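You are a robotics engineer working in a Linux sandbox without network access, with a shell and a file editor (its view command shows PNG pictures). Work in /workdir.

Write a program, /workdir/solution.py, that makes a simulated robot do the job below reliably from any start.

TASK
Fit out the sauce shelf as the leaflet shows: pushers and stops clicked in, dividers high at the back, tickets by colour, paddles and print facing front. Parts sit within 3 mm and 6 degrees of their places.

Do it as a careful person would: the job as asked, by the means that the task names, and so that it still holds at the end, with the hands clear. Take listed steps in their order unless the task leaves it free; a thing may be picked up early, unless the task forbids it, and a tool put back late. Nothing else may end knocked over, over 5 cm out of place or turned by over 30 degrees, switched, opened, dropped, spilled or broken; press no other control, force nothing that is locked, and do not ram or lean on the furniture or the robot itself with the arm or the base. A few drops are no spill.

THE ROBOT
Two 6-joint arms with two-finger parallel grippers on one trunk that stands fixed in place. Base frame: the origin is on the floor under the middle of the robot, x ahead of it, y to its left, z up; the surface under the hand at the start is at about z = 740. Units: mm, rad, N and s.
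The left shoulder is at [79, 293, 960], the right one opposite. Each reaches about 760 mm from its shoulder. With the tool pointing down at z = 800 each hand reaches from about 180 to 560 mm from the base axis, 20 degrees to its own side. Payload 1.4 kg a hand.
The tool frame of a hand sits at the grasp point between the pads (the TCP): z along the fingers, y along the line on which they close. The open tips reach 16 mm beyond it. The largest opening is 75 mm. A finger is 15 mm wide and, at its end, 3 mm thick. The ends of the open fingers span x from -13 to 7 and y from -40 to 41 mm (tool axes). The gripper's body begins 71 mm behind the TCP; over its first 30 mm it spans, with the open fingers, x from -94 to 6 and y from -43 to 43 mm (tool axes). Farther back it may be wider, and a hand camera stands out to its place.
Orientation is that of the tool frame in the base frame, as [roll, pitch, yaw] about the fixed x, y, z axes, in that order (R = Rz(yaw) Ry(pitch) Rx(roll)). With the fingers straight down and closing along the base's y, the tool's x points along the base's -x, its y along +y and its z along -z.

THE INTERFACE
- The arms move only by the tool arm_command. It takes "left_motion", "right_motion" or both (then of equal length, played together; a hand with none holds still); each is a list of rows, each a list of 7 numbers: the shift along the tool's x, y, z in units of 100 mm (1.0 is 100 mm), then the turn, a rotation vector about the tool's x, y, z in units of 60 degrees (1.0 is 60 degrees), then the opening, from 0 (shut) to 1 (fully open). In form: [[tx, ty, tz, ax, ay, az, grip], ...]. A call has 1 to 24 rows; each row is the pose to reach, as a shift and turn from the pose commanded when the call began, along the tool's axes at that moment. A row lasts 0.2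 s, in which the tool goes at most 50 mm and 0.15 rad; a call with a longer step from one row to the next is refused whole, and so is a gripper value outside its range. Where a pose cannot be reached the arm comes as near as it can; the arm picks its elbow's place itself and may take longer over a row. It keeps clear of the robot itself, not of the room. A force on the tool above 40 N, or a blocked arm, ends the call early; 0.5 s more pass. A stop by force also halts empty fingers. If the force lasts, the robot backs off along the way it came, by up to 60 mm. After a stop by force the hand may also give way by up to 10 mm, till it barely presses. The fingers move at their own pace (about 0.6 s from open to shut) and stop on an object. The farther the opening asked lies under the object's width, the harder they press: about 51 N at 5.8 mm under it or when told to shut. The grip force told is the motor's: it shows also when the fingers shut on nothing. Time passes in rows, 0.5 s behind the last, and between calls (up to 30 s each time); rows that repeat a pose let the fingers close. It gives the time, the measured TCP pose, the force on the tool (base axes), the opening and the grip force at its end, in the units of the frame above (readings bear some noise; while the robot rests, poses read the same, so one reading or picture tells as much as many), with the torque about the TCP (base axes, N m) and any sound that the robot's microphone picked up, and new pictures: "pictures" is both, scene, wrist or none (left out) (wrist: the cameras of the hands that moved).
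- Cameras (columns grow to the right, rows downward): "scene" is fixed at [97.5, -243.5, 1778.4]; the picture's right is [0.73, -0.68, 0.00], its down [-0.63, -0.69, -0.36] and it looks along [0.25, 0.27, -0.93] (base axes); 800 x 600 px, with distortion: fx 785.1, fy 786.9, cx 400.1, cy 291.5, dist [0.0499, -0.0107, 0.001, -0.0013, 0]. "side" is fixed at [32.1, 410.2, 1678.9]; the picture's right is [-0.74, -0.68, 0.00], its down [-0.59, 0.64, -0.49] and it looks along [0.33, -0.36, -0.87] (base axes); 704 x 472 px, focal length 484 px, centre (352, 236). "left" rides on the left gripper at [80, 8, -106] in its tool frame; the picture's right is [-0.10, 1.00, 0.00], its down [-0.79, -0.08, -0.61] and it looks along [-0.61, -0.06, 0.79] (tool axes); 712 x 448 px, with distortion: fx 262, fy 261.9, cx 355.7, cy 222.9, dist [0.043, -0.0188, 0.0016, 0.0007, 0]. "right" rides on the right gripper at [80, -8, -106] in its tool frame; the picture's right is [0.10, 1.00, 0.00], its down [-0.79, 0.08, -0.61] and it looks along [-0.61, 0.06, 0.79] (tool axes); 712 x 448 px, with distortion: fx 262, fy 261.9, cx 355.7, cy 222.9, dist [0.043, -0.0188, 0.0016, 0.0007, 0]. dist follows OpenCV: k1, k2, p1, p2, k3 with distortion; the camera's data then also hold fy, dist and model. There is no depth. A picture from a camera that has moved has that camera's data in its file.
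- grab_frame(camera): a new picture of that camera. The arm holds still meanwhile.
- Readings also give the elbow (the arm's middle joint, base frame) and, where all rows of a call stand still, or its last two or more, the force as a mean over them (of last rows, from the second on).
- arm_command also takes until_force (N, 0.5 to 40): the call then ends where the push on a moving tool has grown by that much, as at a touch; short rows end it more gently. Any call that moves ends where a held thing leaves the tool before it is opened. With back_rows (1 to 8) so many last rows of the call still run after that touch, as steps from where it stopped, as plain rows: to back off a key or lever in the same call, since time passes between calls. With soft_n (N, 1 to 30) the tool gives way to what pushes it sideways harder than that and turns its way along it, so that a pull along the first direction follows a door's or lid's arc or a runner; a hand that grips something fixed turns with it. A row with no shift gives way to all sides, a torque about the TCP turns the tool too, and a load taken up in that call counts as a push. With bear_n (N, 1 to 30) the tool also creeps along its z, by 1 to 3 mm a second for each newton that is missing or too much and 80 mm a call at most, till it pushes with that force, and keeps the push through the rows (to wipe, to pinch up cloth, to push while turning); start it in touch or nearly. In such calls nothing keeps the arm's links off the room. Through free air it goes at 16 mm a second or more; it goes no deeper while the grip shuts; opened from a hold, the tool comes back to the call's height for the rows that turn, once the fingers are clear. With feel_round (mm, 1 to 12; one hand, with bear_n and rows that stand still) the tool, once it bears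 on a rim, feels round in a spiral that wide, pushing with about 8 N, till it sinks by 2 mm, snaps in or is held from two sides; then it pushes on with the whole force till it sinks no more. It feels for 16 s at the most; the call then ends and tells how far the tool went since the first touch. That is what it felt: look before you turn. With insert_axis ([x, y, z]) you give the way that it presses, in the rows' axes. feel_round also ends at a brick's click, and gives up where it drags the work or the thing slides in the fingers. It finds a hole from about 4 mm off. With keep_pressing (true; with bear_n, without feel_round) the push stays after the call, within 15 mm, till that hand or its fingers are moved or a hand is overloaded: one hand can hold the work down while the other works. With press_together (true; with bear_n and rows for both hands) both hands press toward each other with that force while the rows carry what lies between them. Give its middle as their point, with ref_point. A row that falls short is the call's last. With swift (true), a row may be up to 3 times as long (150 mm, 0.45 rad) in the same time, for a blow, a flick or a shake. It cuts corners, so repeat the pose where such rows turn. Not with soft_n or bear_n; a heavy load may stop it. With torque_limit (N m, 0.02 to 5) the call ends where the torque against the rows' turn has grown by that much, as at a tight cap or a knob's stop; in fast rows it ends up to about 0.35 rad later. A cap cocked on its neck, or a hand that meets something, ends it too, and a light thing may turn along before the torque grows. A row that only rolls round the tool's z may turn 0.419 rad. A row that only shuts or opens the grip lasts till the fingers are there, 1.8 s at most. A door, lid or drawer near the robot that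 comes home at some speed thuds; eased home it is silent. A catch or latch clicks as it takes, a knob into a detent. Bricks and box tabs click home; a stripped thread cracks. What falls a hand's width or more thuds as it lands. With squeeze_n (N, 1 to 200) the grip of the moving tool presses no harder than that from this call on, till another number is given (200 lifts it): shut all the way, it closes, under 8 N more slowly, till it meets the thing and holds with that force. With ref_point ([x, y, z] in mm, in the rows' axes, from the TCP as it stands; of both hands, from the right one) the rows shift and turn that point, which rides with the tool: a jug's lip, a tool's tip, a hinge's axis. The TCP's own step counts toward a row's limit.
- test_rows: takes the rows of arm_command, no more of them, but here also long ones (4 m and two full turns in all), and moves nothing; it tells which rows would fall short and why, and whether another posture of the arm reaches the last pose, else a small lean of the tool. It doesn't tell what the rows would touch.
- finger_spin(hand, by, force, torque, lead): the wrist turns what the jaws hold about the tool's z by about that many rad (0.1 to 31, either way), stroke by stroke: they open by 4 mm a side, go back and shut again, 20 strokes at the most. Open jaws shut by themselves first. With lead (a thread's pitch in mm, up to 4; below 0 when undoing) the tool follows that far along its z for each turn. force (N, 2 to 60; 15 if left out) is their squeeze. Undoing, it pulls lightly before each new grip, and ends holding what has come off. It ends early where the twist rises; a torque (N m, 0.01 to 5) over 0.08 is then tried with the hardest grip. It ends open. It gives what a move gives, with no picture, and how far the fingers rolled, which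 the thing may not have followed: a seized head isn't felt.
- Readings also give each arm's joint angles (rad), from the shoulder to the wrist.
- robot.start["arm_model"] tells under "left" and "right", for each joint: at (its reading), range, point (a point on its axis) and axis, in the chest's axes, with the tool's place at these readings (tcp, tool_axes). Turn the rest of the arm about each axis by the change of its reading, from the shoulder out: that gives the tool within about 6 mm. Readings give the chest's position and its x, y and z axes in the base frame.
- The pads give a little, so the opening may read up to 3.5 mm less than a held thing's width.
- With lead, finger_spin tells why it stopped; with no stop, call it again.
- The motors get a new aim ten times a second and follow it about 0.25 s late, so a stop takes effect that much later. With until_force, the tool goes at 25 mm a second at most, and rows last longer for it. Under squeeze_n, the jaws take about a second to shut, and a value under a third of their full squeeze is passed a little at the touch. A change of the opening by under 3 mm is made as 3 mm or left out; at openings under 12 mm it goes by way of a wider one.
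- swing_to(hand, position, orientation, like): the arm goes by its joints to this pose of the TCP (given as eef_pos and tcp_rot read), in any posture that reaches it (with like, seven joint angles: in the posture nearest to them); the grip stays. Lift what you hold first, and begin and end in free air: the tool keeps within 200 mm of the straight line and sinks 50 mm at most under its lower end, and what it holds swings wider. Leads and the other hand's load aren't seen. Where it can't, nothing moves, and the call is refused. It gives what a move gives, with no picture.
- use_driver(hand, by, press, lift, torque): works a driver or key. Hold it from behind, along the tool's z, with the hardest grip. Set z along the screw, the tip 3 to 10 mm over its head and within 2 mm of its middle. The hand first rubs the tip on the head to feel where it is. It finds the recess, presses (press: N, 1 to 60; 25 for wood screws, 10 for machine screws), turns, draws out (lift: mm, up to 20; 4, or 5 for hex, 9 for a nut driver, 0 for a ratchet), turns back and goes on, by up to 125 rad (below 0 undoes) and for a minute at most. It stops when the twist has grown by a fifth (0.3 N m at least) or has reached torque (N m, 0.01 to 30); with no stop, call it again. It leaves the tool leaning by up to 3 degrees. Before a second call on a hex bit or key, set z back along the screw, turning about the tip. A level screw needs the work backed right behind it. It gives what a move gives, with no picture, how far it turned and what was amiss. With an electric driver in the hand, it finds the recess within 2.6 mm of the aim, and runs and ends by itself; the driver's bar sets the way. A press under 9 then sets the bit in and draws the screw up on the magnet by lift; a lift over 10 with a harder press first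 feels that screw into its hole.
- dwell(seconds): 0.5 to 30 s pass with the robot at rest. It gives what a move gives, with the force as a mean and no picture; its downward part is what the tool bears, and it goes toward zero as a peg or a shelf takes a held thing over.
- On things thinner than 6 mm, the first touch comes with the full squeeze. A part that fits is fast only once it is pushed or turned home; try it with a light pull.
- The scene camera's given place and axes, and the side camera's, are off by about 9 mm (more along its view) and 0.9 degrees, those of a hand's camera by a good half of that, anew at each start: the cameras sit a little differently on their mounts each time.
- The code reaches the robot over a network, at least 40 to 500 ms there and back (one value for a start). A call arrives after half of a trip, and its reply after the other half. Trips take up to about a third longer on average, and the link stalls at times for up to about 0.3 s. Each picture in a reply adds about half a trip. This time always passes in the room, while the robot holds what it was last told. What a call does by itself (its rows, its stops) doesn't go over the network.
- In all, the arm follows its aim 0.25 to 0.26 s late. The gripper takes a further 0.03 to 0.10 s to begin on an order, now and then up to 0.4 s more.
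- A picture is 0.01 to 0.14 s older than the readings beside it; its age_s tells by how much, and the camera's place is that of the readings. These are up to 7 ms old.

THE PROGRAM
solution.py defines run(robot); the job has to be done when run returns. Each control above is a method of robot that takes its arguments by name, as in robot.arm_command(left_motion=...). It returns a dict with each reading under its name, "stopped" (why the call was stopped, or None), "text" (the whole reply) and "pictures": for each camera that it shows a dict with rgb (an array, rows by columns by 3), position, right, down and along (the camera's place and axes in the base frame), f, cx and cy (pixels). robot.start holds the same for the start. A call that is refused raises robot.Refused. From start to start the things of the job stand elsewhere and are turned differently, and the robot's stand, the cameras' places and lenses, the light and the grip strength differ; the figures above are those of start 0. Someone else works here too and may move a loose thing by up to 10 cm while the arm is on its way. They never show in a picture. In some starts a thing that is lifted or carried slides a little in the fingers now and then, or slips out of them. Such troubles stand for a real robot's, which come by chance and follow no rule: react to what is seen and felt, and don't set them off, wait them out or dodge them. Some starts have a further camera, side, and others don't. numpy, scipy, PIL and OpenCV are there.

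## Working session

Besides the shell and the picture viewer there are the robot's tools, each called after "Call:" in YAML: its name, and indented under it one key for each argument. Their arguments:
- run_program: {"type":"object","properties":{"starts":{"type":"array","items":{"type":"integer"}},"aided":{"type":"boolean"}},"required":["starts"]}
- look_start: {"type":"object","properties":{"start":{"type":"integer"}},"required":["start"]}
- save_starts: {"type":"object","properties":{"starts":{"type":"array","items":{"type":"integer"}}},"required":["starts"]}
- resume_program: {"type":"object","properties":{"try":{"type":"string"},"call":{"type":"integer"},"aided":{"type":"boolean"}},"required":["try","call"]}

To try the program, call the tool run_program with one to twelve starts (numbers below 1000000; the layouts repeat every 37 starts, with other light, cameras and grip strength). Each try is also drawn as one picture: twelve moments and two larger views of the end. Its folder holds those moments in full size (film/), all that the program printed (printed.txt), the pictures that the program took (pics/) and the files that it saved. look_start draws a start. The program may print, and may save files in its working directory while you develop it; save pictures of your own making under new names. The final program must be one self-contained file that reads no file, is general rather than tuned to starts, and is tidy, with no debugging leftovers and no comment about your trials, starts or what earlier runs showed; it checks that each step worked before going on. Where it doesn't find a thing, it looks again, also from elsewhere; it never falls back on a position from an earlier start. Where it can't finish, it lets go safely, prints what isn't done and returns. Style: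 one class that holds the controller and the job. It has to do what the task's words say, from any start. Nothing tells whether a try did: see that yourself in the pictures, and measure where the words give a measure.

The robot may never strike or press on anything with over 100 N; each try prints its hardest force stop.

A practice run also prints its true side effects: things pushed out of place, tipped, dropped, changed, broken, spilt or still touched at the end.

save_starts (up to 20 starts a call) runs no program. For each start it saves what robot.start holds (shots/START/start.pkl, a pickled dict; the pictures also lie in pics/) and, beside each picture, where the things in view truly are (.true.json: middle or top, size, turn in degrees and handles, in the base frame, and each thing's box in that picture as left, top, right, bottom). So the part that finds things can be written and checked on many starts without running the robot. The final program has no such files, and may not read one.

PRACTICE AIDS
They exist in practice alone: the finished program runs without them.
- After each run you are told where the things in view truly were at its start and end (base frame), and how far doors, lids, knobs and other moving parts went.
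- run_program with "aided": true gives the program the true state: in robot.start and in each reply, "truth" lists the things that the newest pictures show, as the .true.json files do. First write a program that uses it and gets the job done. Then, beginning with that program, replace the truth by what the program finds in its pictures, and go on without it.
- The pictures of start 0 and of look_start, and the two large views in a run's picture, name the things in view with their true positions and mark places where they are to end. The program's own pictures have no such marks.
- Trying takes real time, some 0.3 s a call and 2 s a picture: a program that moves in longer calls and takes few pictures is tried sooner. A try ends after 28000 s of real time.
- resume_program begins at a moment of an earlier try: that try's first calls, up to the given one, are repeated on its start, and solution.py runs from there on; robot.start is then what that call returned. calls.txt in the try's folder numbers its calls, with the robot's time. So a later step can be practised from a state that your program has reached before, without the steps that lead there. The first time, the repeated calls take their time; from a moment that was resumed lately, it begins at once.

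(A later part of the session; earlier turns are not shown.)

View /workdir/tmp/a.png

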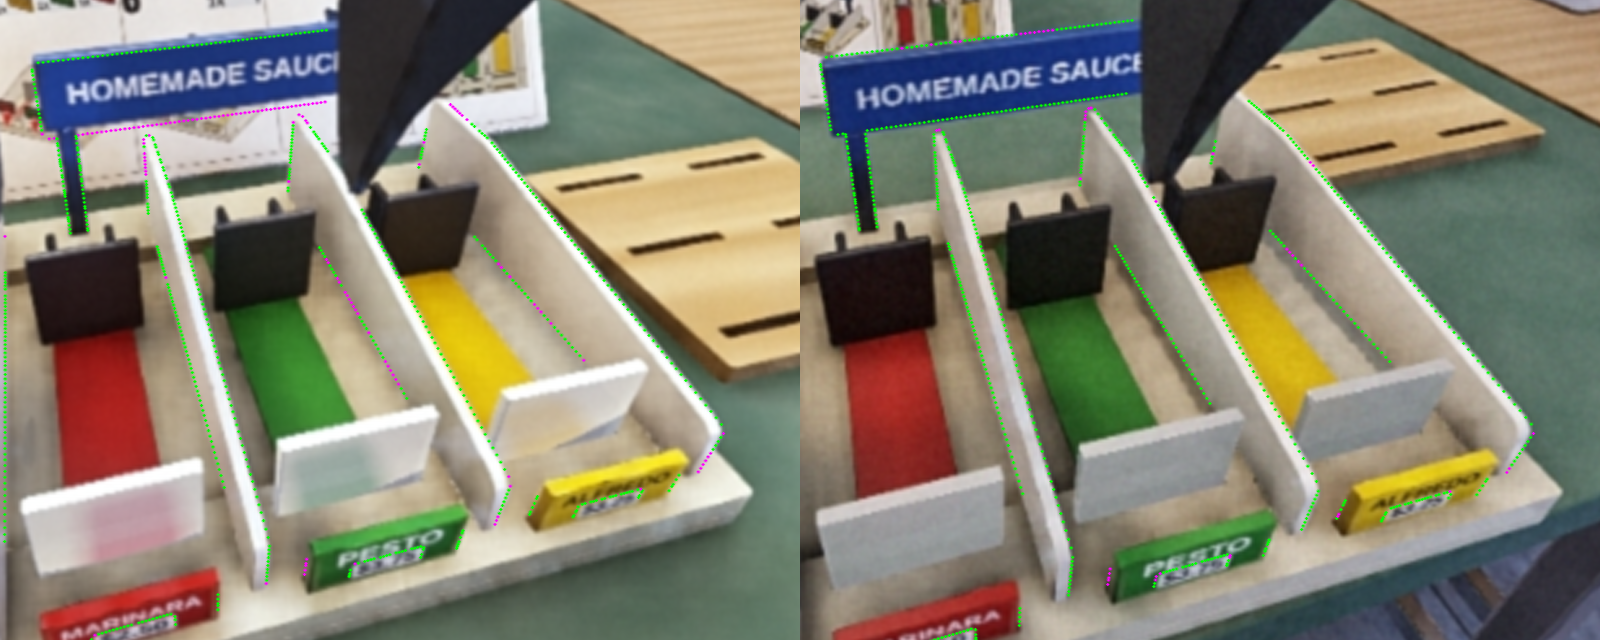

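```bash
cd /workdir && wc -l src/*.py && cat src/h_job.py
```

```text
  141 src/a_geometry.py
  279 src/b_shapes.py
  162 src/c_filter.py
  225 src/d_vision.py
  128 src/e_motion.py
   97 src/f_plan.py
  188 src/g_handle.py
  245 src/h_job.py
 1465 total
    # ------------------------------------------------------------ finding things

    def views_round(self, centre, things):
        """Pictures of a spot from three sides, taken with the nearer hand, which measures the things."""
        arm = self.left if centre[1] > 0 else self.right
        self.engage(arm)
        arm.gap, views, way = 0., [], centre - arm.chain.origin[:2]
        spot = pose(*arm.chain.origin[:2], yaw=np.degrees(np.arctan2(way[1], way[0]))) @ pose(np.clip(norm(way), 250, 420))
        for yaw in (-60, 0, 60):
            self.travel(arm, self.raised(arm, spot @ pose(yaw=yaw) @ tool_pose(-20, 0, TABLE_Z, pitch=16), 145))
            views.append(self.look(arm, *things))
        return views

    def sight(self, thing):
        """Seeks a thing with the fixed cameras."""
        for arm in self.arms:
            self.park(arm)
        for camera in self.cameras.values():
            view = self.snap(camera)
            if self.search([view], thing, (470, 0), 500):
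                self.observe(view, thing, .55)
                self.loosen(thing, on_table(thing.T, 4, 1))
                return True
        return False

    def spots_for(self, thing):
        """Where to look for a thing: where it was last, where the fixed cameras see it, then all over the table."""
        if self.known(thing):
            yield carry(self.where(thing), thing.shape.middle)[:2]
        if self.sight(thing):
            spot, thing.T = carry(thing.T, thing.shape.middle)[:2], None
            yield spot
        yield from np.array([(280., -280.), (480., -280.), (360., 0.), (280., 280.), (480., 280.)])

    def find(self, thing):
        """Finds a thing that hasn't been seen yet, or wasn't where it had been."""
        thing.doubted = False
        if self.known(thing):
            self.loosen(thing, on_table(thing.T, 4, 2) if thing in self.holders else spread(3, 3, 3, 3, 3, 3))
        elif thing in self.holders and self.sight(thing):
            return
        for spot in self.spots_for(thing):
            views = self.views_round(spot, [thing] if self.known(thing) else [])
            if self.known(thing) and self.agreement(views, thing, self.where(thing)) > .65:
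                return
            thing.T = None
            for other in self.holders + self.parts:
                if other.T is None and self.search(views, other, spot, 260):
                    self.observe(views[-1], other, .55)
            if self.known(thing):
                return
        raise RuntimeError(f"a {thing.name} is nowhere to be seen")

    def calibrate(self, arm):
        """Shows the hand's camera its fingers and the shelf in several postures."""
        self.engage(arm)
        x, y = self.shelf.T[:2, 3]
        for number, (back, aside, up, yaw, pitch, gap) in enumerate((
                (70, 60, 170, 0, 10, 75), (20, 110, 130, 65, 15, 35), (130, 40, 110, -15, 0, 8), (40, 60, 120, 5, 32, 55))):
            arm.gap = gap
            self.travel(arm, tool_pose(x - back, y + arm.sense * aside, TABLE_Z + up, -arm.sense * yaw, pitch))
            view = self.snap(arm.camera)
            self.observe(view, arm.hand, .55)
            if number == 0:
                self.accept(view, self.best_fit(view, self.shelf, spread(3, 3, 3, 1, 1, 1)), .55)
            for thing in self.holders:
                self.observe(view, thing)
        arm.calibrated = True

    def take_stock(self):
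        """Makes sure that the arms are calibrated and that the place of everything is known."""
        for thing in self.holders:
            if thing.doubted or thing.T is None:
                self.find(thing)
        for arm in self.arms:
            if not arm.calibrated:
                self.calibrate(arm)
        for thing in self.parts:
            if thing.doubted or thing.T is None:
                self.find(thing)
        if not self.table.any():
            corners = np.vstack([carry(self.where(thing), thing.shape.corners) for thing in self.things()])
            self.table = ConvexHull(corners[:, :2]).equations

    # ------------------------------------------------------------ the job

    def slide_shelf(self, shift):
        """With the fingertips, draws the shelf nearer by its front rail or pushes it back by its front."""
        way, track, force = np.sign(shift), self.shelf.T, 7.
        arm = self.left if track[1, 3] > 0 else self.right
        if way > 0:
            touch = pose(-123, 0, 26, pitch=-20) @ tool_pose(0, 0, 0, -90 * arm.sense)
            heading, arm.gap = np.array((1, 0, 0)), 0.
        else:
            touch = tool_pose(-66, 0, 28.5, pitch=20)
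            heading, arm.gap = np.array((-1, 0, -.3)), FULL_GAP
        self.engage(arm)
        self.travel(arm, track @ pose(-12 * way, 0, 30) @ touch)
        self.require(arm, self.shelf)
        track, done, trim = self.shelf.T, 0., np.zeros(2)
        self.settle(arm, track @ pose(-8 * way) @ touch, 1.5, 8)
        self.glide(arm, track @ touch, 4)
        while (shift - done) * way > 5 and force < 22:
            step = np.clip(shift - done, -12, 12)
            hands = [pose(done + ahead, *trim) @ track @ touch for ahead in np.linspace(0, step, 4)]
            self.play(arm, [self.lean(arm, self.angles_for(arm, T), force * heading, T[:3, 3]) for T in hands])
            self.shelf.T = pose((self.where(arm.hand, self.shelf) - touch)[0, 3]) @ self.shelf.T
            self.loosen(self.shelf, on_table(self.shelf.T, 3, 1))
            self.require(arm, self.shelf)
            went = (self.shelf.T - track)[0, 3] - done
            done, self.drawn = done + went, self.drawn - went
            trim = np.clip(trim - .3 * (self.where(arm.hand) - track @ touch)[1:3, 3], -8, 8)
            force = max(force + 1.6 * (1 - went / step), 1)
            self.note("slide", float(done), float(force), pose_step(inv(track) @ self.shelf.T) * [1, 1, 1, 57, 57, 57], (self.where(arm.hand, self.shelf) - touch)[:3, 3])  # DEV
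        self.relax(arm)
        self.glide(arm, self.shelf.T @ pose(-12 * way, 0, 4) @ touch, 6)
        if force >= 22:
            raise RuntimeError("the shelf doesn't slide")

    def position_shelf(self):
        """Slides the shelf to where both its front and its back are in easy reach, once nothing stands in the way."""
        shift = np.clip(SHELF_REACH - (self.shelf.T - self.left.base.T)[0, 3], *np.add(SHELF_TRAVEL, self.drawn))
        if abs(shift) > 18 and all(
                distance(self.shelf.shape.solids, carry(inv(pose(shift) @ self.shelf.T) @ thing.T, thing.shape.corners)) > 6
                for thing in self.things() if thing.parent is None and thing is not self.shelf):
            self.slide_shelf(shift)

    def sits(self, part, goal):
        """Whether a part is seen well within the tolerance of its place, and has clicked if it should."""
        T = self.where(part, self.shelf)
        shift, turn = carry(T - goal, part.shape.middle), pose_step(inv(goal) @ T)[3:]
        self.note("sits", self.label(part), shift, turn * 57)  # DEV
        return (max(norm(shift[:2]), shift[2]) < 2.3 and norm(turn) < np.radians(4.5)
                and (part.clicked or not KINDS[part.name].clicks))

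    def record(self, step, part):
        """Notes which part, if any, fills a step's place; the shelf is then recognised with it."""
        step.fitted, self.shelf.whole = part, self.shelf.shape
        for done in self.steps:
            if done.fitted:
                self.shelf.whole = joined(self.shelf.whole, done.fitted.shape, done.goal)

    def choose(self, step):
        """The best next move for a step; a part that is at the place already comes before any other."""
        parts = [part for part in step.parts if part not in self.fitted()]
        there = [part for part in parts if norm((self.where(part, self.shelf) - step.goal)[:3, 3]) < 25]
        moves = [move for move in (self.plan(part, step.goal) for part in there or parts) if move]
        if not moves:
            raise RuntimeError(f"no hand can bring a {parts[0].name} to its place")
        return min(moves, key=lambda move: move.cost)

    def advance(self, step):
        """Makes the next move toward filling a step's place; a part that won't go there is taken back."""
        self.inspected = False
        if not any(arm.load for arm in self.arms):
            if all(part.name == "pusher" for part in self.parts if part.parent is self.shelf):
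                self.position_shelf()
            self.move = move = self.choose(step)
            self.note("move", self.label(move.part), move.arm.side, "cost", float(move.cost), move.grasp.T[:3, 3], move.grasp.T[:3, 2], "to", move.target[1][:3, 3], move.target[1][:3, 0], move.target[1] is step.goal)  # DEV
            self.grip(move.arm, move.part, move.grasp)
            if not (move.target[1] is step.goal and self.is_in(move.part, *move.target)):
                self.lift(move.arm)
        move = self.move
        move.tries += 1
        if move.tries % 3 == 0:
            move.source, move.target = move.target, move.source
            move.part.shunned.append((move.arm, move.grasp))
        if move.target[1] is step.goal:
            self.seat(move.arm, *move.target)
            missing = self.look(move.arm, self.shelf, move.part).missing
            self.record(step, move.part)
            if missing or not self.sits(move.part, step.goal):
                self.inspect()
        elif move.part.name == "pusher" or not move.target[0]:
            self.set_down(move.arm, *move.target)
        else:
            self.seat(move.arm, *move.target)

    def inspect(self):
        """Looks at the shelf from both sides and reopens each step whose part isn't in its place."""
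        steps, missing = [step for step in self.steps if step.fitted], []
        for step in steps:
            self.put(step.fitted, self.shelf, step.goal, in_seat(step.fitted))
        for arm in self.arms:
            self.engage(arm)
            arm.gap = FULL_GAP
            self.travel(arm, self.raised(arm, self.shelf.T @ tool_pose(-100, 70 * arm.sense, 205, -8 * arm.sense, 20), 0))
            missing += self.look(arm, self.shelf, *self.fitted()).missing
        for step in steps:
            step.fitted.doubted = missing.count(step.fitted) == 2
            if step.fitted.doubted or not self.sits(step.fitted, step.goal):
                self.record(step, None)
        if len(self.fitted()) < len(steps):
            raise RuntimeError(f"a {self.undone()[0].parts[0].name} doesn't sit right")
        self.inspected = True

    def undone(self):
        return [step for step in self.steps if not step.fitted]

    def proceed(self):
        """Does the next piece of the job; False once there is none left."""
        self.note("mark", len(self.fitted()))  # DEV
        self.take_stock()
        if self.undone():
            self.advance(self.undone()[0])
        elif not self.inspected:
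            self.inspect()
        elif self.drawn > 30:
            self.inspected = False
            self.slide_shelf(self.drawn - 8)
        else:
            return False
        return True

    def attempt(self, action, *arguments):
        """Runs an action, and gives None if it meets with a mishap."""
        try:
            return action(*arguments)
        except (RuntimeError, self.robot.Refused) as mishap:
            print("Mishap:", mishap)
            self.note("MISHAP", str(mishap))  # DEV
            return None

    def work(self):
        mishaps = 0
        for _ in range(MOST_MOVES):
            outcome = self.attempt(self.proceed)
            if outcome is None:
                mishaps += 1
                for arm in self.arms:
                    self.attempt(self.back_off, arm)
            if outcome is False or mishaps == MOST_MISHAPS:
                break
        for arm in sorted(self.arms, key=lambda arm: not arm.load):
            if arm.load:
                self.attempt(self.set_down, arm, *self.move.source)
            self.attempt(self.park, arm)
        if self.undone():
            print("Not fitted:", ", ".join(step.parts[0].name for step in self.undone()))
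        if self.drawn > 30:
            print("The shelf has not been pushed back to its place.")


def run(robot):
    ShelfFitter(robot).work()
```

```bash
cd /workdir && cat src/g_handle.py
```

```text
    # ------------------------------------------------------------ handling

    def holds(self, arm):
        return abs(self.reading[arm.side + "_finger_gap"] - arm.grasp.width + 1) < 2.8

    def require(self, arm, *things):
        """Measures things from the hand and tells if it saw them; one that has left its place is marked to be sought."""
        missing, loads = self.look(arm, *things).missing, [arm.load for arm in self.arms]
        for thing in missing:
            if thing not in loads:
                thing.doubted = (thing.parent or thing).doubted = True
                raise RuntimeError(f"the {thing.name} isn't where it was")
        if arm.load and not self.holds(arm):
            raise RuntimeError(f"the {arm.load.name} has left the hand")
        return not missing

    def take_over(self, arm, part):
        """The part now rides in the hand, whose pads have centred and squared it."""
        arm.load = part
        self.hand_to(part, arm.hand, seen_from(inv(arm.grasp.T), spread(.7, 3, .7, 4, 1, 4)))
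        weight = inv(seen_from(inv(arm.grasp.T), spread(99, .15, 99, .25, 99, .25)))
        self.correct(self.relation(part, arm.hand)[1], weight, weight @ pose_step(inv(arm.grasp.T @ part.T)), 0)

    def grip(self, arm, part, grasp):
        def at(height):
            return self.raised(arm, pose(z=height) @ self.where(part) @ grasp.T, 0)

        self.engage(arm)
        arm.gap, arm.grasp = min(grasp.width + GRASP_PLAY, FULL_GAP), grasp
        self.travel(arm, self.raised(arm, at(45), 72))
        self.require(arm, part)
        self.glide(arm, at(28), 10)
        self.settle(arm, at(0), 1.5, 8)
        self.look(arm, part)
        self.note("grasp", part.name, pose_step(grasp.T @ self.where(part, arm.hand)) * [1, 1, 1, 57, 57, 57])  # DEV
        if norm((at(0) - self.where(arm.hand))[:3, 3]) > 2:
            self.settle(arm, at(0), 1.5, 8)
        self.open_to(arm, 0)
        if not self.holds(arm):
            part.shunned.append((arm, grasp))
            self.note("gap", self.reading[arm.side + "_finger_gap"])  # DEV
            raise RuntimeError(f"the hand missed the {part.name}")
        self.take_over(arm, part)

    def lift(self, arm):
        self.glide(arm, pose(z=22) @ self.where(arm.hand), 6)
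        self.glide(arm, self.raised(arm, pose(z=30) @ self.where(arm.hand), 0))
        self.require(arm, arm.load)
        self.note("held", arm.load.name, pose_step(arm.grasp.T @ arm.load.T) * [1, 1, 1, 57, 57, 57], self.reading[arm.side + "_finger_gap"])  # DEV

    def relax(self, arm):
        self.play(arm, np.linspace(arm.aim, arm.q + arm.bias, 4)[1:])

    def let_go(self, arm, holder, T, cov):
        """Opens the hand on a part that rests at T on its holder, and draws it up."""
        self.relax(arm)
        self.open_to(arm, arm.grasp.width + RELEASE_PLAY)
        self.put(arm.load, holder, T, cov)
        arm.load = None
        self.glide(arm, pose(z=40) @ self.where(arm.hand), 10)

    def feet(self, arm, holder, T):
        """Where the feet of the held part belong, and by how much they are off."""
        feet = KINDS[arm.load.name].feet
        wanted = carry(self.where(holder) @ T, feet)
        return wanted, carry(self.where(arm.load), feet) - wanted

    def over(self, arm, holder, T, height):
        """The hand pose that has the held part by height over its place."""
        return pose(z=height) @ (self.where(holder) @ T if holder else T) @ inv(arm.load.T)

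    def wiggle(self, arm, holder, T, down, size=1., push=np.zeros((2, 2))):
        """Pushes each foot down and sideways while a further sideways push circles once."""
        kind, (wanted, miss) = KINDS[arm.load.name], self.feet(arm, holder, T)
        q = self.angles_for(arm, self.over(arm, holder, T, miss[:, 2].mean()))
        angles = self.random.normal(self.random.uniform(0, 2 * np.pi), norm(kind.feet[0]) / 70, 2)
        angles = angles + np.pi / 2 * np.arange(4)[:, None]
        circles = size * kind.wiggle * np.dstack([np.cos(angles), np.sin(angles)])
        share = .5 + np.clip((miss[:, 2] - miss[:, 2].mean()) / 3, -.5, .5)
        self.play(arm, [self.eased(arm, self.lean(arm, q, np.c_[push + circle, -down * share], wanted))
                        for circle in [*circles, 0]])
        miss = self.feet(arm, holder, T)[1]
        self.note("wiggle", down, miss.ravel(), push.ravel(), self.reading[arm.side + "_contact_force"], self.reading.get("heard"))  # DEV
        return miss

    def is_in(self, part, holder, T):
        """Whether a part stands with its feet down in the place T."""
        off = self.where(part, holder) - T
        miss = carry(off, KINDS[part.name].feet)
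        return miss[:, 2].max() < 4 and norm(miss, axis=1).max() < 9 and norm(off[:3, 2]) < .25

    def feel_in(self, arm, holder, T):
        """Lowers the held part on its place and wiggles it for as long as it sinks."""
        kind, push, heights = KINDS[arm.load.name], np.zeros((2, 2)), []
        self.settle(arm, self.over(arm, holder, T, kind.depth + 3), 1.5, 6, carry(arm.load.T, kind.feet))
        self.glide(arm, self.over(arm, holder, T, kind.depth - 2.5), 3)
        miss = self.feet(arm, holder, T)[1]
        self.note("above", miss.ravel())  # DEV
        while not heights or miss[:, 2].max() > 4 and (len(heights) < 5 or heights[-1] < heights[-3] - .8):
            miss = self.wiggle(arm, holder, T, 7 if miss[:, 2].max() < kind.depth - 3 else 4,
                               .8 + .2 * min(len(heights), 4), push)
            push = np.clip(push - .1 * np.clip(miss[:, :2], -2, 2), -1, 1)
            heights.append(miss[:, 2].mean())
        self.loosen(holder, on_table(holder.T, .7, .2))

    def watchers(self, arm):
        """The hands that are to watch the held part; if its own sees it edge-on, the other one comes to its side."""
        if arm.grasp.width > 10:
            return [arm]
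        other, (x, y, _) = self.other(arm), self.where(arm.hand)[:3, 3]
        other.gap, spot = FULL_GAP, pose(x, y, yaw=50 * arm.sense) @ tool_pose(-260, 0, TABLE_Z, pitch=35)
        self.travel(other, self.raised(other, spot, 145))
        return [other, arm]

    def examine(self, watchers, holder, part):
        """Measures a held part, which may have slid or swung in the fingers; False if it isn't seen."""
        self.loosen(part, in_hand(part.T, 1, 3))
        return all([self.require(arm, holder, part) for arm in watchers])

    def gauge(self, arm, holder, T):
        """A foot that stays out stands on the rim, which tells how far from the camera the held part is."""
        part, kind = arm.load, KINDS[arm.load.name]
        ray = np.r_[unit(self.where(arm.camera, part)[:3, 3]), 0, 0, 0]
        self.loosen(part, 4 * np.outer(ray, ray))
        heights = self.feet(arm, holder, T)[1][:, 2]
        rise = np.r_[0, 0, 1, np.cross(kind.feet[heights.argmax()], (0, 0, 1))]
        before = part.T  # DEV
        self.correct(self.relation(part, holder)[1], np.outer(rise, rise),
                     rise * np.clip(kind.depth - .7 - heights.max(), -3, 3), 0)
        self.note("gauge", heights, pose_step(inv(before) @ part.T) * [1, 1, 1, 57, 57, 57])  # DEV

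    def press_home(self, arm, holder, T):
        """Pushes the held part down; one that should click gets more and more force until it does."""
        if not (KINDS[arm.load.name].clicks and holder is self.shelf):
            self.wiggle(arm, holder, T, 8)
            return True
        for force in (14, 22, 30, 36):
            self.wiggle(arm, holder, T, force)
            if arm.load.clicked:
                return True
        return False

    def seat(self, arm, holder, T):
        """Feels the held part into its place, a little farther off at each try, pushes it home and lets go."""
        part, kind = arm.load, KINDS[arm.load.name]
        self.engage(arm)
        if not self.is_in(part, holder, T):
            part.clicked = False
            self.travel(arm, self.over(arm, holder, T, kind.depth + 14))
        watchers = self.watchers(arm)
        for scatter in (0, 0, .7, 1.2, 1.5, 1.5):
            if not self.is_in(part, holder, T):
                self.examine(watchers, holder, part)
                self.feel_in(arm, holder, pose(*self.random.normal(0, scatter, 2)) @ T)
            if not self.is_in(part, holder, T):
                self.gauge(arm, holder, T)
            elif self.press_home(arm, holder, T):
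                if part.clicked or self.examine(watchers, holder, part) and self.is_in(part, holder, T):
                    self.note("in", self.feet(arm, holder, T)[1].ravel(), pose_step(inv(T) @ self.where(part, holder))[3:] * 57)  # DEV
                    return self.let_go(arm, holder, T, in_seat(part))
            self.relax(arm)
            self.glide(arm, self.over(arm, holder, T, kind.depth + 11), 6)
        raise RuntimeError(f"the {part.name} doesn't go in")

    def set_down(self, arm, holder, T):
        """Stands the held part on a level surface and lets go."""
        part = arm.load
        self.engage(arm)
        self.travel(arm, self.over(arm, holder, T, 18))
        self.require(arm, part)
        self.settle(arm, self.over(arm, holder, T, 3), 2, 6)
        self.play(arm, [self.lean(arm, self.angles_for(arm, self.over(arm, holder, T, -1)), (0, 0, -force),
                                  carry(self.where(part), part.shape.middle)) for force in (2, 3, 4)])
        self.let_go(arm, holder, T, on_table(T, 2.5, 3))

    def back_off(self, arm):
        """After a mishap: lets go of what isn't properly held or has clicked in, and rises into free air."""
        arm.bias = np.zeros(6)
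        if arm.load and not self.holds(arm):
            self.put(arm.load, None, self.where(arm.load))
            arm.load.doubted, arm.load = True, None
        if arm.load and arm.load.clicked:
            self.let_go(arm, *self.move.target, in_seat(arm.load))
        self.relax(arm)
        if not arm.load:
            self.open_to(arm, max(arm.gap, self.reading[arm.side + "_finger_gap"] + 5))
        self.glide(arm, self.raised(arm, pose(z=10) @ self.where(arm.hand), 90), 10)
```

```bash
cd /workdir && cat src/a_geometry.py src/b_shapes.py
```

```text
"""Fits out the sauce shelf in the leaflet's order: pushers, stops, dividers, tickets, header.

One Kalman filter holds the errors of both arms, the cameras' mounts and the pose of every thing.
Each picture refines it by fitting the things' outlines to the edges seen.  Lengths are in mm.
"""
import functools
import itertools
from types import SimpleNamespace as Record

import cv2
import numpy as np
from numpy.linalg import inv, norm
from scipy.spatial import ConvexHull
from scipy.spatial.transform import Rotation


# ---------------------------------------------------------------- poses

def pose(x=0., y=0., z=0., yaw=0., pitch=0., roll=0.):
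    """A 4x4 pose from a place and angles in degrees."""
    T = np.eye(4)
    T[:3, :3] = Rotation.from_euler("xyz", [roll, pitch, yaw], degrees=True).as_matrix()
    T[:3, 3] = x, y, z
    return T


def tool_pose(x, y, z, yaw=0., pitch=0.):
    """A hand that points down and, by pitch, ahead; its camera is behind it."""
    return pose(x, y, z, yaw, 180 - pitch)


def step_pose(step):
    """The pose that a small step (a shift and a rotation vector, made together) leads to."""
    turn = np.array(step[3:], float)
    T = np.eye(4)
    T[:3, :3] = cv2.Rodrigues(turn)[0]
    T[:3, 3] = cv2.Rodrigues(turn / 2)[0] @ step[:3]
    return T


def pose_step(T):
    turn = Rotation.from_matrix(T[:3, :3]).as_rotvec()
    return np.r_[T[:3, 3] @ cv2.Rodrigues(turn / 2)[0], turn]


def adjoint(T):
    """Turns a small step in the frame T into the same step in T's parent frame."""
    A = np.zeros((6, 6))
    A[:3, :3] = A[3:, 3:] = T[:3, :3]
    A[:3, 3:] = np.cross(T[:3, 3], T[:3, :3].T).T
    return A


def carry(T, points):
    return np.asarray(points, float) @ T[:3, :3].T + T[:3, 3]


def unit(v):
    return v / (norm(v, axis=-1, keepdims=True) + 1e-9)


def spread(x, y, z, roll, pitch, yaw):
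    """The covariance of a pose from its deviations in mm and degrees."""
    return np.diag(np.r_[x, y, z, np.radians([roll, pitch, yaw])] ** 2)


def seen_from(T, cov):
    """A covariance of steps in a frame, as one of steps in the frame T that lies in it."""
    return adjoint(inv(T)) @ cov @ adjoint(inv(T)).T


def on_table(T, shift, turn):
    """The covariance of the pose T of a thing that may have slid and turned on a level surface."""
    return seen_from(pose(*-T[:3, 3]) @ T, spread(shift, shift, .05, .02, .02, turn))


def in_hand(T, shift, turn):
    """The covariance of the pose T of a thing that may have slid and turned between the pads."""
    return seen_from(T, spread(shift, .1, shift, .1, turn, .1))


# ---------------------------------------------------------------- arm kinematics

STIFFNESS = np.array([80., 80., 80., 10., 10., 10.])       # of the joints' servos, N m / rad
FRICTION = np.array([4.5, 15., 11., 10., 6., 6.]) / 1000   # how far from its aim a joint can stick, rad
TRAIL = np.array([2.5, 14., 8., 6., 6., 5.]) / 1000       # how far behind its aim it comes to rest, rad
LINK_MASSES = (0., 1.4, .9, .45, .4, .7)                   # kg
JOINT_AXES = np.eye(3)[[2, 1, 1, 1, 0, 2]]


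def arm_chain(model, chest):
    """Link lengths and joint ranges of an arm, with all angles zero when it points straight up."""
    moving = [i for i, axis in enumerate(model["axis"]) if norm(axis) > .5]
    points, axes, at, ranges = (np.array(model[key])[moving] for key in ("point", "axis", "at", "range"))
    tool = pose(*np.add(model["tcp"], chest))
    tool[:3, :3] = Rotation.from_matrix(np.transpose(model["tool_axes"])).as_matrix()
    points = points + chest
    wrist = points[5] + axes[5] * ((points[4] - points[5]) @ axes[5])
    links = np.zeros((6, 3))
    links[0, 0] = norm((points[1] - points[0])[:2])
    links[1:4, 2] = norm(np.diff([*points[1:4], wrist], axis=0), axis=1)
    links[5] = (tool[:3, 3] - wrist) @ tool[:3, :3]
    chain = Record(origin=np.r_[points[0, :2], points[1, 2]], links=links)
    q = joint_angles(chain, tool)
    sense = np.sign((forward(chain, q)[1][3:].T * axes).sum(1))
    chain.low, chain.high = np.sort(q[:, None] + sense[:, None] * (ranges - at[:, None])).T
    chain.low[2] = max(chain.low[2], .1)
    return chain


def forward(chain, q):
    """The tool's pose, the joints' twists (6x6) and the torques that gravity puts on the joints."""
    T, origins, axes = pose(*chain.origin), [chain.origin], []
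    for axis, angle, link in zip(JOINT_AXES, q, chain.links):
        axes.append(T[:3, :3] @ axis)
        T[:3, :3] = T[:3, :3] @ cv2.Rodrigues(axis * angle)[0]
        T[:3, 3] += T[:3, :3] @ link
        origins.append(T[:3, 3].copy())
    origins = np.array(origins)
    twists = np.c_[np.cross(origins[:6], axes), axes].T
    weights = np.outer(LINK_MASSES, [0, 0, -9.81e-3])
    loads = np.c_[weights, np.cross((origins[:6] + origins[1:]) / 2, weights)]
    return T, twists, np.tril(loads @ twists).sum(0)


def joint_angles(chain, T, straightest=1.):
    """The joint angles, elbow up, for one tool pose or many; out of reach the elbow is nearly straight."""
    R = T[..., :3, :3]
    x, y, z = np.moveaxis(T[..., :3, 3] - R @ chain.links[5] - chain.origin, -1, 0)
    upper, fore, last = chain.links[1:4, 2]
    swing = np.arctan2(y, x)
    cos, sin = np.cos(swing)[..., None], np.sin(swing)[..., None]
    ahead, aside, up = cos * R[..., 0, :] + sin * R[..., 1, :], cos * R[..., 1, :] - sin * R[..., 0, :], R[..., 2, :]
    lean = np.arctan2(ahead[..., 2], up[..., 2]) % (2 * np.pi)
    hinge = np.cos(lean)[..., None] * ahead - np.sin(lean)[..., None] * up
    out, rise = np.hypot(x, y) - chain.links[0, 0] - last * np.sin(lean), z - last * np.cos(lean)
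    elbow = np.arccos(np.clip((out ** 2 + rise ** 2 - upper ** 2 - fore ** 2) / (2 * upper * fore), -1, straightest))
    shoulder = np.arctan2(out, rise) - np.arctan2(fore * np.sin(elbow), upper + fore * np.cos(elbow))
    return np.stack([swing, shoulder, elbow, lean - shoulder - elbow, -np.arcsin(np.clip(aside[..., 2], -1, 1)),
                     np.arctan2(-hinge[..., 1], hinge[..., 0])], -1)


# ---------------------------------------------------------------- shapes

TABLE_Z = 740.
COLOURS = dict(table=(80, 110, 95), white=(225, 220, 205), wood=(205, 165, 105), clear=(200, 200, 215),
               black=(40, 42, 50), steel=(150, 155, 170), slot=(70, 60, 45), blue=(30, 60, 140),
               red=(200, 45, 45), green=(50, 150, 60), yellow=(215, 185, 30), shade=(120, 90, 60),
               label=(215, 215, 230), room=(190, 190, 190))
LANES = dict(yellow=-88, green=0, red=88)
DIVIDER_ROWS = (-132, -44, 44, 132)
SHELF_REACH, SHELF_TRAVEL, MOST_MOVES, MOST_MISHAPS = 395., (-100., 36.), 80, 10
FULL_GAP, GRASP_PLAY, RELEASE_PLAY = 75., 13., 8.


def solid(corners, colour, radius=0., spacing=2.5):
    """A convex body: its bounding planes, and points along its edges, which may be rounded."""
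    corners = np.array(corners, float)
    hull = ConvexHull(corners)
    planes = np.unique(hull.equations.round(6), axis=0)
    touches = np.abs(corners @ planes[:, :3].T + planes[:, 3]) < 1e-3
    edges = []
    for a, b in itertools.combinations(range(len(corners)), 2):
        faces, along = planes[touches[a] & touches[b], :3], corners[b] - corners[a]
        length = norm(along) - 2 * max(radius, .7)
        if len(faces) == 2 and length > 0:
            count = int(length / spacing) + 1
            points = corners[a] + along / 2 + np.outer((np.arange(count) + .5) / count - .5, unit(along) * length)
            edges.append(np.c_[points, np.tile([*unit(along), *faces.ravel(), radius], (count, 1))])
    return Record(corners=corners, planes=planes, edges=edges, colour=np.array(COLOURS[colour], float),
                  volume=hull.volume, centre=corners.mean(0), size=norm(corners - corners.mean(0), axis=1).max(),
                  finish=(colour, radius, spacing))


def box(xs, ys, zs, colour, radius=0., spacing=2.5):
    return solid(list(itertools.product(xs, ys, zs)), colour, radius, spacing)


def span(middle, width):
    return middle - width / 2, middle + width / 2


def shape(traced, untraced=(), by_hue=False):
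    """Joins solids to a shape. The edges of the traced ones are sought in pictures, by hue alone if told so."""
    edges = [(number, edge) for number, body in enumerate(traced) for edge in body.edges]
    table = np.vstack([np.c_[edge, np.tile([number, line], (len(edge), 1))]
                       for line, (number, edge) in enumerate(edges)])
    solids = [*traced, *untraced]
    middle = np.average([body.centre for body in solids], 0, [body.volume for body in solids])
    return Record(solids=solids, traced=traced, untraced=untraced, middle=middle, by_hue=by_hue,
                  corners=np.vstack([body.corners for body in solids]), points=table[:, :3], along=table[:, 3:6],
                  faces=table[:, 6:12].reshape(-1, 2, 3), radius=table[:, 12:13], owner=table[:, 13].astype(int),
                  line=table[:, 14].astype(int))


def joined(form, addition, T):
    """A shape with another one added to it at the pose T."""
    traced, untraced = ([solid(carry(T, body.corners), *body.finish) for body in bodies]
                        for bodies in (addition.traced, addition.untraced))
    return shape([*form.traced, *traced], [*form.untraced, *untraced])


def shelf_shape():
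    """Like every part's frame, the shelf's has x toward the back, y to the left and its origin at the foot."""
    solids = [box((-115, 115), (-150, 150), (1.5, 10), "white", .7, 5),
              box((-115, -70), (-150, 150), (6, 22), "white", 0, 4),
              box((78, 115), (-150, 150), (6, 22), "white", 0, 4)]
    slots = [(x, y, 20.8, 5.8) for x in (-93, 93) for y in DIVIDER_ROWS] + [(101, y, 10.8, 10.8) for y in (-88, 88)]
    studs = []
    for colour, y in LANES.items():
        solids.append(box((-70, 78), span(y, 40.2), (10, 14), colour, 1.1, 4))
        studs.append(box(span(48, 14), span(y, 14), (12, 24), "steel", 1.5))
        slots += [(-79, y, 5.8, 60.8), (-106, y, 5.8, 56.8)]
    return shape(solids + [box(span(x, a), span(y, b), (22, 22.02), "slot") for x, y, a, b in slots], studs)


def rack_shape(length, width):
    sides = span(0, length), span(0, width)
    return shape([box(*sides, (11.8, 12), "wood", 0, 4)], [box(*sides, (0, 11.8), "shade")])


def pusher_shape():
    coil = [(-1 + 12 * np.cos(a), y, 29 + 12 * np.sin(a)) for a in np.arange(10) * np.pi / 5 for y in (-11, 11)]
    return shape([box((-22, -17), (-26, 26), (0, 58), "black", 2, 1.5),
                  box((-19, 17), (-17, 17), (0, 16), "black", .3, 1.5),
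                  box((-19, 12), (12, 17), (13, 44), "black", 2, 1.5),
                  box((-19, 12), (-17, -12), (13, 44), "black", 2, 1.5)], [solid(coil, "steel")])


def post(x, y, length, width, height, colour, radius):
    """An upright with a bevelled foot."""
    return solid([(a, b, z) for z, bevel in ((0, 3), (1.5, 0), (height, 0))
                  for a in span(x, length - bevel) for b in span(y, width - bevel)], colour, radius, 1.5)


def stop_shape():
    return shape([post(0, 0, 5, 60, 52, "clear", .8)])


def ticket_shape(colour):
    """The price box is traced, but not the top, which lies in the shade of the fingers."""
    return shape([post(0, 0, 5, 56, 28, colour, .8), box((-2.55, -2.5), span(0, 26.9), (14.4, 23.6), "label", 0, 1.2)],
                 [box(span(0, 5), span(0, 56), (26, 36), colour)], by_hue=True)


def divider_shape():
    profile = ((-104, 11), (104, 11), (104, 68), (53, 68), (-104, 40))
    return shape([solid([(x, y, z) for x, z in profile for y in (-2.5, 2.5)], "clear", 1)]
                 + [post(x, 0, 20, 5, 13, "clear", .7) for x in (-93, 93)])


def header_shape():
    return shape([box((-5, 5), (-100, 100), (79, 120), "blue", 2)]
                 + [post(0, y, 10, 10, 85, "blue", 1.2) for y in (-88, 88)])


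@functools.lru_cache(maxsize=None)
def hand_shape(gap, sense):
    """The gripper in its tool frame: two fingers, each with a root and a toothed bar, and the body."""
    sections = ((14.5, -9.2, 0, 2.8), (-8, -27.6, .7, 5.8), (-49.5, -60.2, 2, 21.9))     # z, back, inner, outer
    fingers = [solid([(x, side * (gap / 2 + y), z) for z, back, *ys in piece for x in (back, 6.5) for y in ys],
                     "black", 0, 1.5) for side in (-1, 1) for piece in (sections[:2], sections[1:])]
    rest = [box((-94, 6), (-43, 43), (-200, -71), "black")]
    for side, xs in ((sense, (-25, -10)), (-sense, (-78, -63))):
        rest += [box((-78, 0), side * np.add(gap / 2, (2, 25)), (-72, -49), "black"),
                 box(xs, side * np.add(gap / 2, (-42, 2)), (-72, -56), "black")]
    return shape(fingers, rest)


def ahead_of_robot(points):
    """How far points stay ahead of the robot's mounting plate and, above it, of the arms' bases."""
    return (points[:, 0] - np.interp(points[:, 2], (860, 875), (160, 140))).min()


def stances(form, step):
    """The poses in which a shape lies firmly on the plane z = 0, turned in steps of so many degrees."""
    poses = []
    for plane in np.unique(ConvexHull(form.corners).equations.round(6), axis=0):
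        T = pose(pitch=np.degrees(np.arcsin(plane[0])), roll=np.degrees(np.arctan2(-plane[1], -plane[2])))
        corners = carry(T, form.corners - form.middle)
        height = -corners[:, 2].min()
        if -ConvexHull(corners[corners[:, 2] < .01 - height, :2]).equations[:, 2].max() > .3 * height:
            poses += [pose(z=height, yaw=yaw) @ T @ pose(*-form.middle) for yaw in range(0, 360, step)]
    return poses


def entry(body, eye, rays, grow=0.):
    """Where the rays (eye + t * ray) enter a solid: t, or infinity for those that miss it."""
    room = -(body.planes[:, :3] @ eye + body.planes[:, 3] - grow)
    rate = rays @ body.planes[:, :3].T + 1e-12
    t = room / rate
    near, far = np.where(rate < 0, t, 0).max(1), np.where(rate > 0, t, np.inf).min(1)
    return np.where((near < far) & (far > 0), near, np.inf)


def cast(placed, eye, rays):
    """Depth and colour along rays through (shape, pose, growth) triples; the table lies behind them."""
    depth, colour = np.full(len(rays), np.inf), np.tile(np.array(COLOURS["table"], float), (len(rays), 1))
    for form, T, grow in placed:
        start, local = carry(inv(T), eye), rays @ T[:3, :3]
        heading = unit(local)
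        for body in form.solids:
            to = body.centre - start
            near = np.flatnonzero(to @ to - (heading @ to) ** 2 < (body.size + 2 * abs(grow)) ** 2)
            if len(near):
                t = entry(body, start, local[near], grow)
                first = t < depth[near]
                depth[near[first]], colour[near[first]] = t[first], body.colour
    return depth, colour


def distance(solids, points):
    """About how far the nearest of the points lies outside the solids."""
    return min((points @ body.planes[:, :3].T + body.planes[:, 3]).max(1).min() for body in solids)


def separation(solids, form, T):
    """About how far a shape at the pose T is from the solids."""
    return min(distance(solids, carry(T, np.vstack([form.points[::2], form.corners]))),
               distance(form.solids, carry(inv(T), np.vstack([body.corners for body in solids]))))


# ---------------------------------------------------------------- pictures

def project(view, points):
    """Pixels of points that are given in the camera's frame."""
    xy = points[..., :2] / np.maximum(points[..., 2:], 1e-3)
    r2 = np.minimum((xy ** 2).sum(-1, keepdims=True), 3.2)
    k1, k2, p1, p2 = view.dist[:4]
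    bent = xy * (1 + k1 * r2 + k2 * r2 ** 2 + 2 * np.clip(xy, -2, 2) @ [[p2], [p1]]) + r2 * [p2, p1]
    return np.clip(bent * view.focal + view.centre, -9999, 9999)


def in_frame(view, pixels):
    return ((pixels > 4) & (pixels < np.array(view.image.shape[1::-1]) - 5)).all(-1)


def sample(image, pixels):
    return cv2.remap(image, pixels.astype(np.float32), None, cv2.INTER_LINEAR, borderMode=cv2.BORDER_REPLICATE)


def trace(view, rim, T):
    """An outline's pixels and outward normals, and how a step of its pose moves it along them."""
    pixels = project(view, carry(T, rim.points))
    slope = np.stack([project(view, carry(T, rim.points + .01 * e)) - pixels for e in np.eye(3)], 2) / .01
    normals = unit(np.einsum("nij,nj->ni", slope, rim.along)) @ [[0, 1], [-1, 0]]
    normals *= np.sign(np.einsum("ni,nij,nj->n", normals, slope, rim.outward))[:, None]
    rate = np.einsum("ni,nij->nj", normals, slope)
    grain = np.maximum(1, norm(rate, axis=1, keepdims=True) / 3)        # very near edges count in coarser pixels
    return pixels, normals * grain, np.c_[rate, np.cross(rim.points, rate)] / grain


def seek_edges(view, rim, pixels, normals, reach):
    """Offset and strength of the expected change of colour along each normal."""
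    steps = np.arange(-reach - 1.5, reach + 1.51, .5)
    lines = pixels[:, None] + normals[:, None] * steps[:, None]
    aside = (normals @ [[0, 1], [-1, 0]])[:, None]
    profile = np.einsum("nsc,nc->ns", sum(sample(view.image, lines + k * aside) for k in (-1, 0, 1)) / 3, rim.contrast)
    fall, steps = (profile[:, :-4] - profile[:, 4:]) / 2, steps[3:-3]
    fall[rim.faint] = np.maximum(fall, -.6 * fall)[rim.faint]
    peaks = np.where((fall[:, 1:-1] >= fall[:, :-2]) & (fall[:, 1:-1] > fall[:, 2:]), fall[:, 1:-1], 0).clip(0)
    rows, best = np.arange(len(pixels)), (np.sqrt(peaks) * np.exp(-.5 * (steps / reach) ** 2)).argmax(1)
    a, b, c = (fall[rows, best + k] for k in range(3))
    return steps[best] + np.clip((a - c) / np.minimum(a - 2 * b + c, -1e-6), -1, 1) / 4, peaks[rows, best]


def likeness(ground, model, mask):
    """The correlation of a masked model with a picture at every shift; hue counts more than brightness."""
    ground, model = (image - .65 * image.mean(2, keepdims=True) for image in (ground, model))
    mask = mask / mask.sum()
    model = model - np.tensordot(mask, model, 2)

    def mean(image, weights):
        return cv2.matchTemplate(np.ascontiguousarray(image), weights, cv2.TM_CCORR)

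    variance = mean((ground ** 2).sum(2), mask) - sum(mean(ground[..., c], mask) ** 2 for c in range(3))
    power = np.tensordot(mask, model ** 2, 2).sum()
    return mean(ground, model * mask[..., None]) / np.sqrt((variance.clip(0) + .15 * power) * power)


def distinct(matches, thing, shift, turn):
    """Drops each (score, pose) that lies within shift and turn of a better one."""
    kept = []
    for score, T in matches:
        if all(norm(carry(T - U, thing.shape.middle)) > shift or norm(pose_step(inv(U) @ T)[3:]) > turn
               for _, U in kept):
            kept.append((score, T))
        if len(kept) == 8:
            break
    return kept


# ---------------------------------------------------------------- how the parts are held and seated

def grasps(*holds):
    """Tool poses in a part's frame, all round each hold: (place of the pads, yaw of the hand, width, cost)."""
    return [Record(T=tool_pose(*place, yaw + turn, pitch) @ pose(3, 0, -3), width=width, cost=cost)
            for place, yaw, width, cost in holds for turn in (0, 180) for pitch in np.arange(-135, 136, 7.5)]


KINDS = dict(
    pusher=Record(depth=10, clicks=True, feet=[(0, -15, 0), (0, 15, 0)], wiggle=.7,
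                  grasps=grasps(((4, 0, 36), 0, 34, 0), ((-19.5, 0, 48), 0, 52, 1),
                                ((-5, 12, 33), 90, 34, 6), ((-5, -12, 33), 90, 34, 6))),
    stop=Record(depth=12, clicks=True, feet=[(0, -30, 0), (0, 30, 0)], wiggle=.7,
                grasps=grasps(((0, 0, 42), 0, 60, 0))),
    ticket=Record(depth=12, clicks=False, feet=[(0, -28, 0), (0, 28, 0)], wiggle=.7,
                  grasps=grasps(((-2, 0, 33), 0, 56, 0))),
    divider=Record(depth=11, clicks=False, feet=[(-93, 0, 0), (93, 0, 0)], wiggle=1.1,
                   grasps=grasps(((10, 0, 50), 0, 5, 0), ((38, 0, 57), 0, 5, .3), ((-35, 0, 42), 0, 5, .6),
                                 ((15, 0, 56), 0, 5, 1))),
    header=Record(depth=12, clicks=False, feet=[(0, -88, 0), (0, 88, 0)], wiggle=1.1,
                  grasps=grasps(*(((0, y, 108), 90, 10, abs(y) / 50) for y in range(-75, 76, 25)))))


def in_seat(part):
    """The covariance of the pose of a part in its seat, where it may stand high or lean about its feet."""
    hinge = np.r_[0, 0, 0, unit(np.array(KINDS[part.name].feet[1]))]
    return spread(.4, .4, 1.5, .8, .8, .4) + np.outer(hinge, hinge) * np.radians(3) ** 2
```

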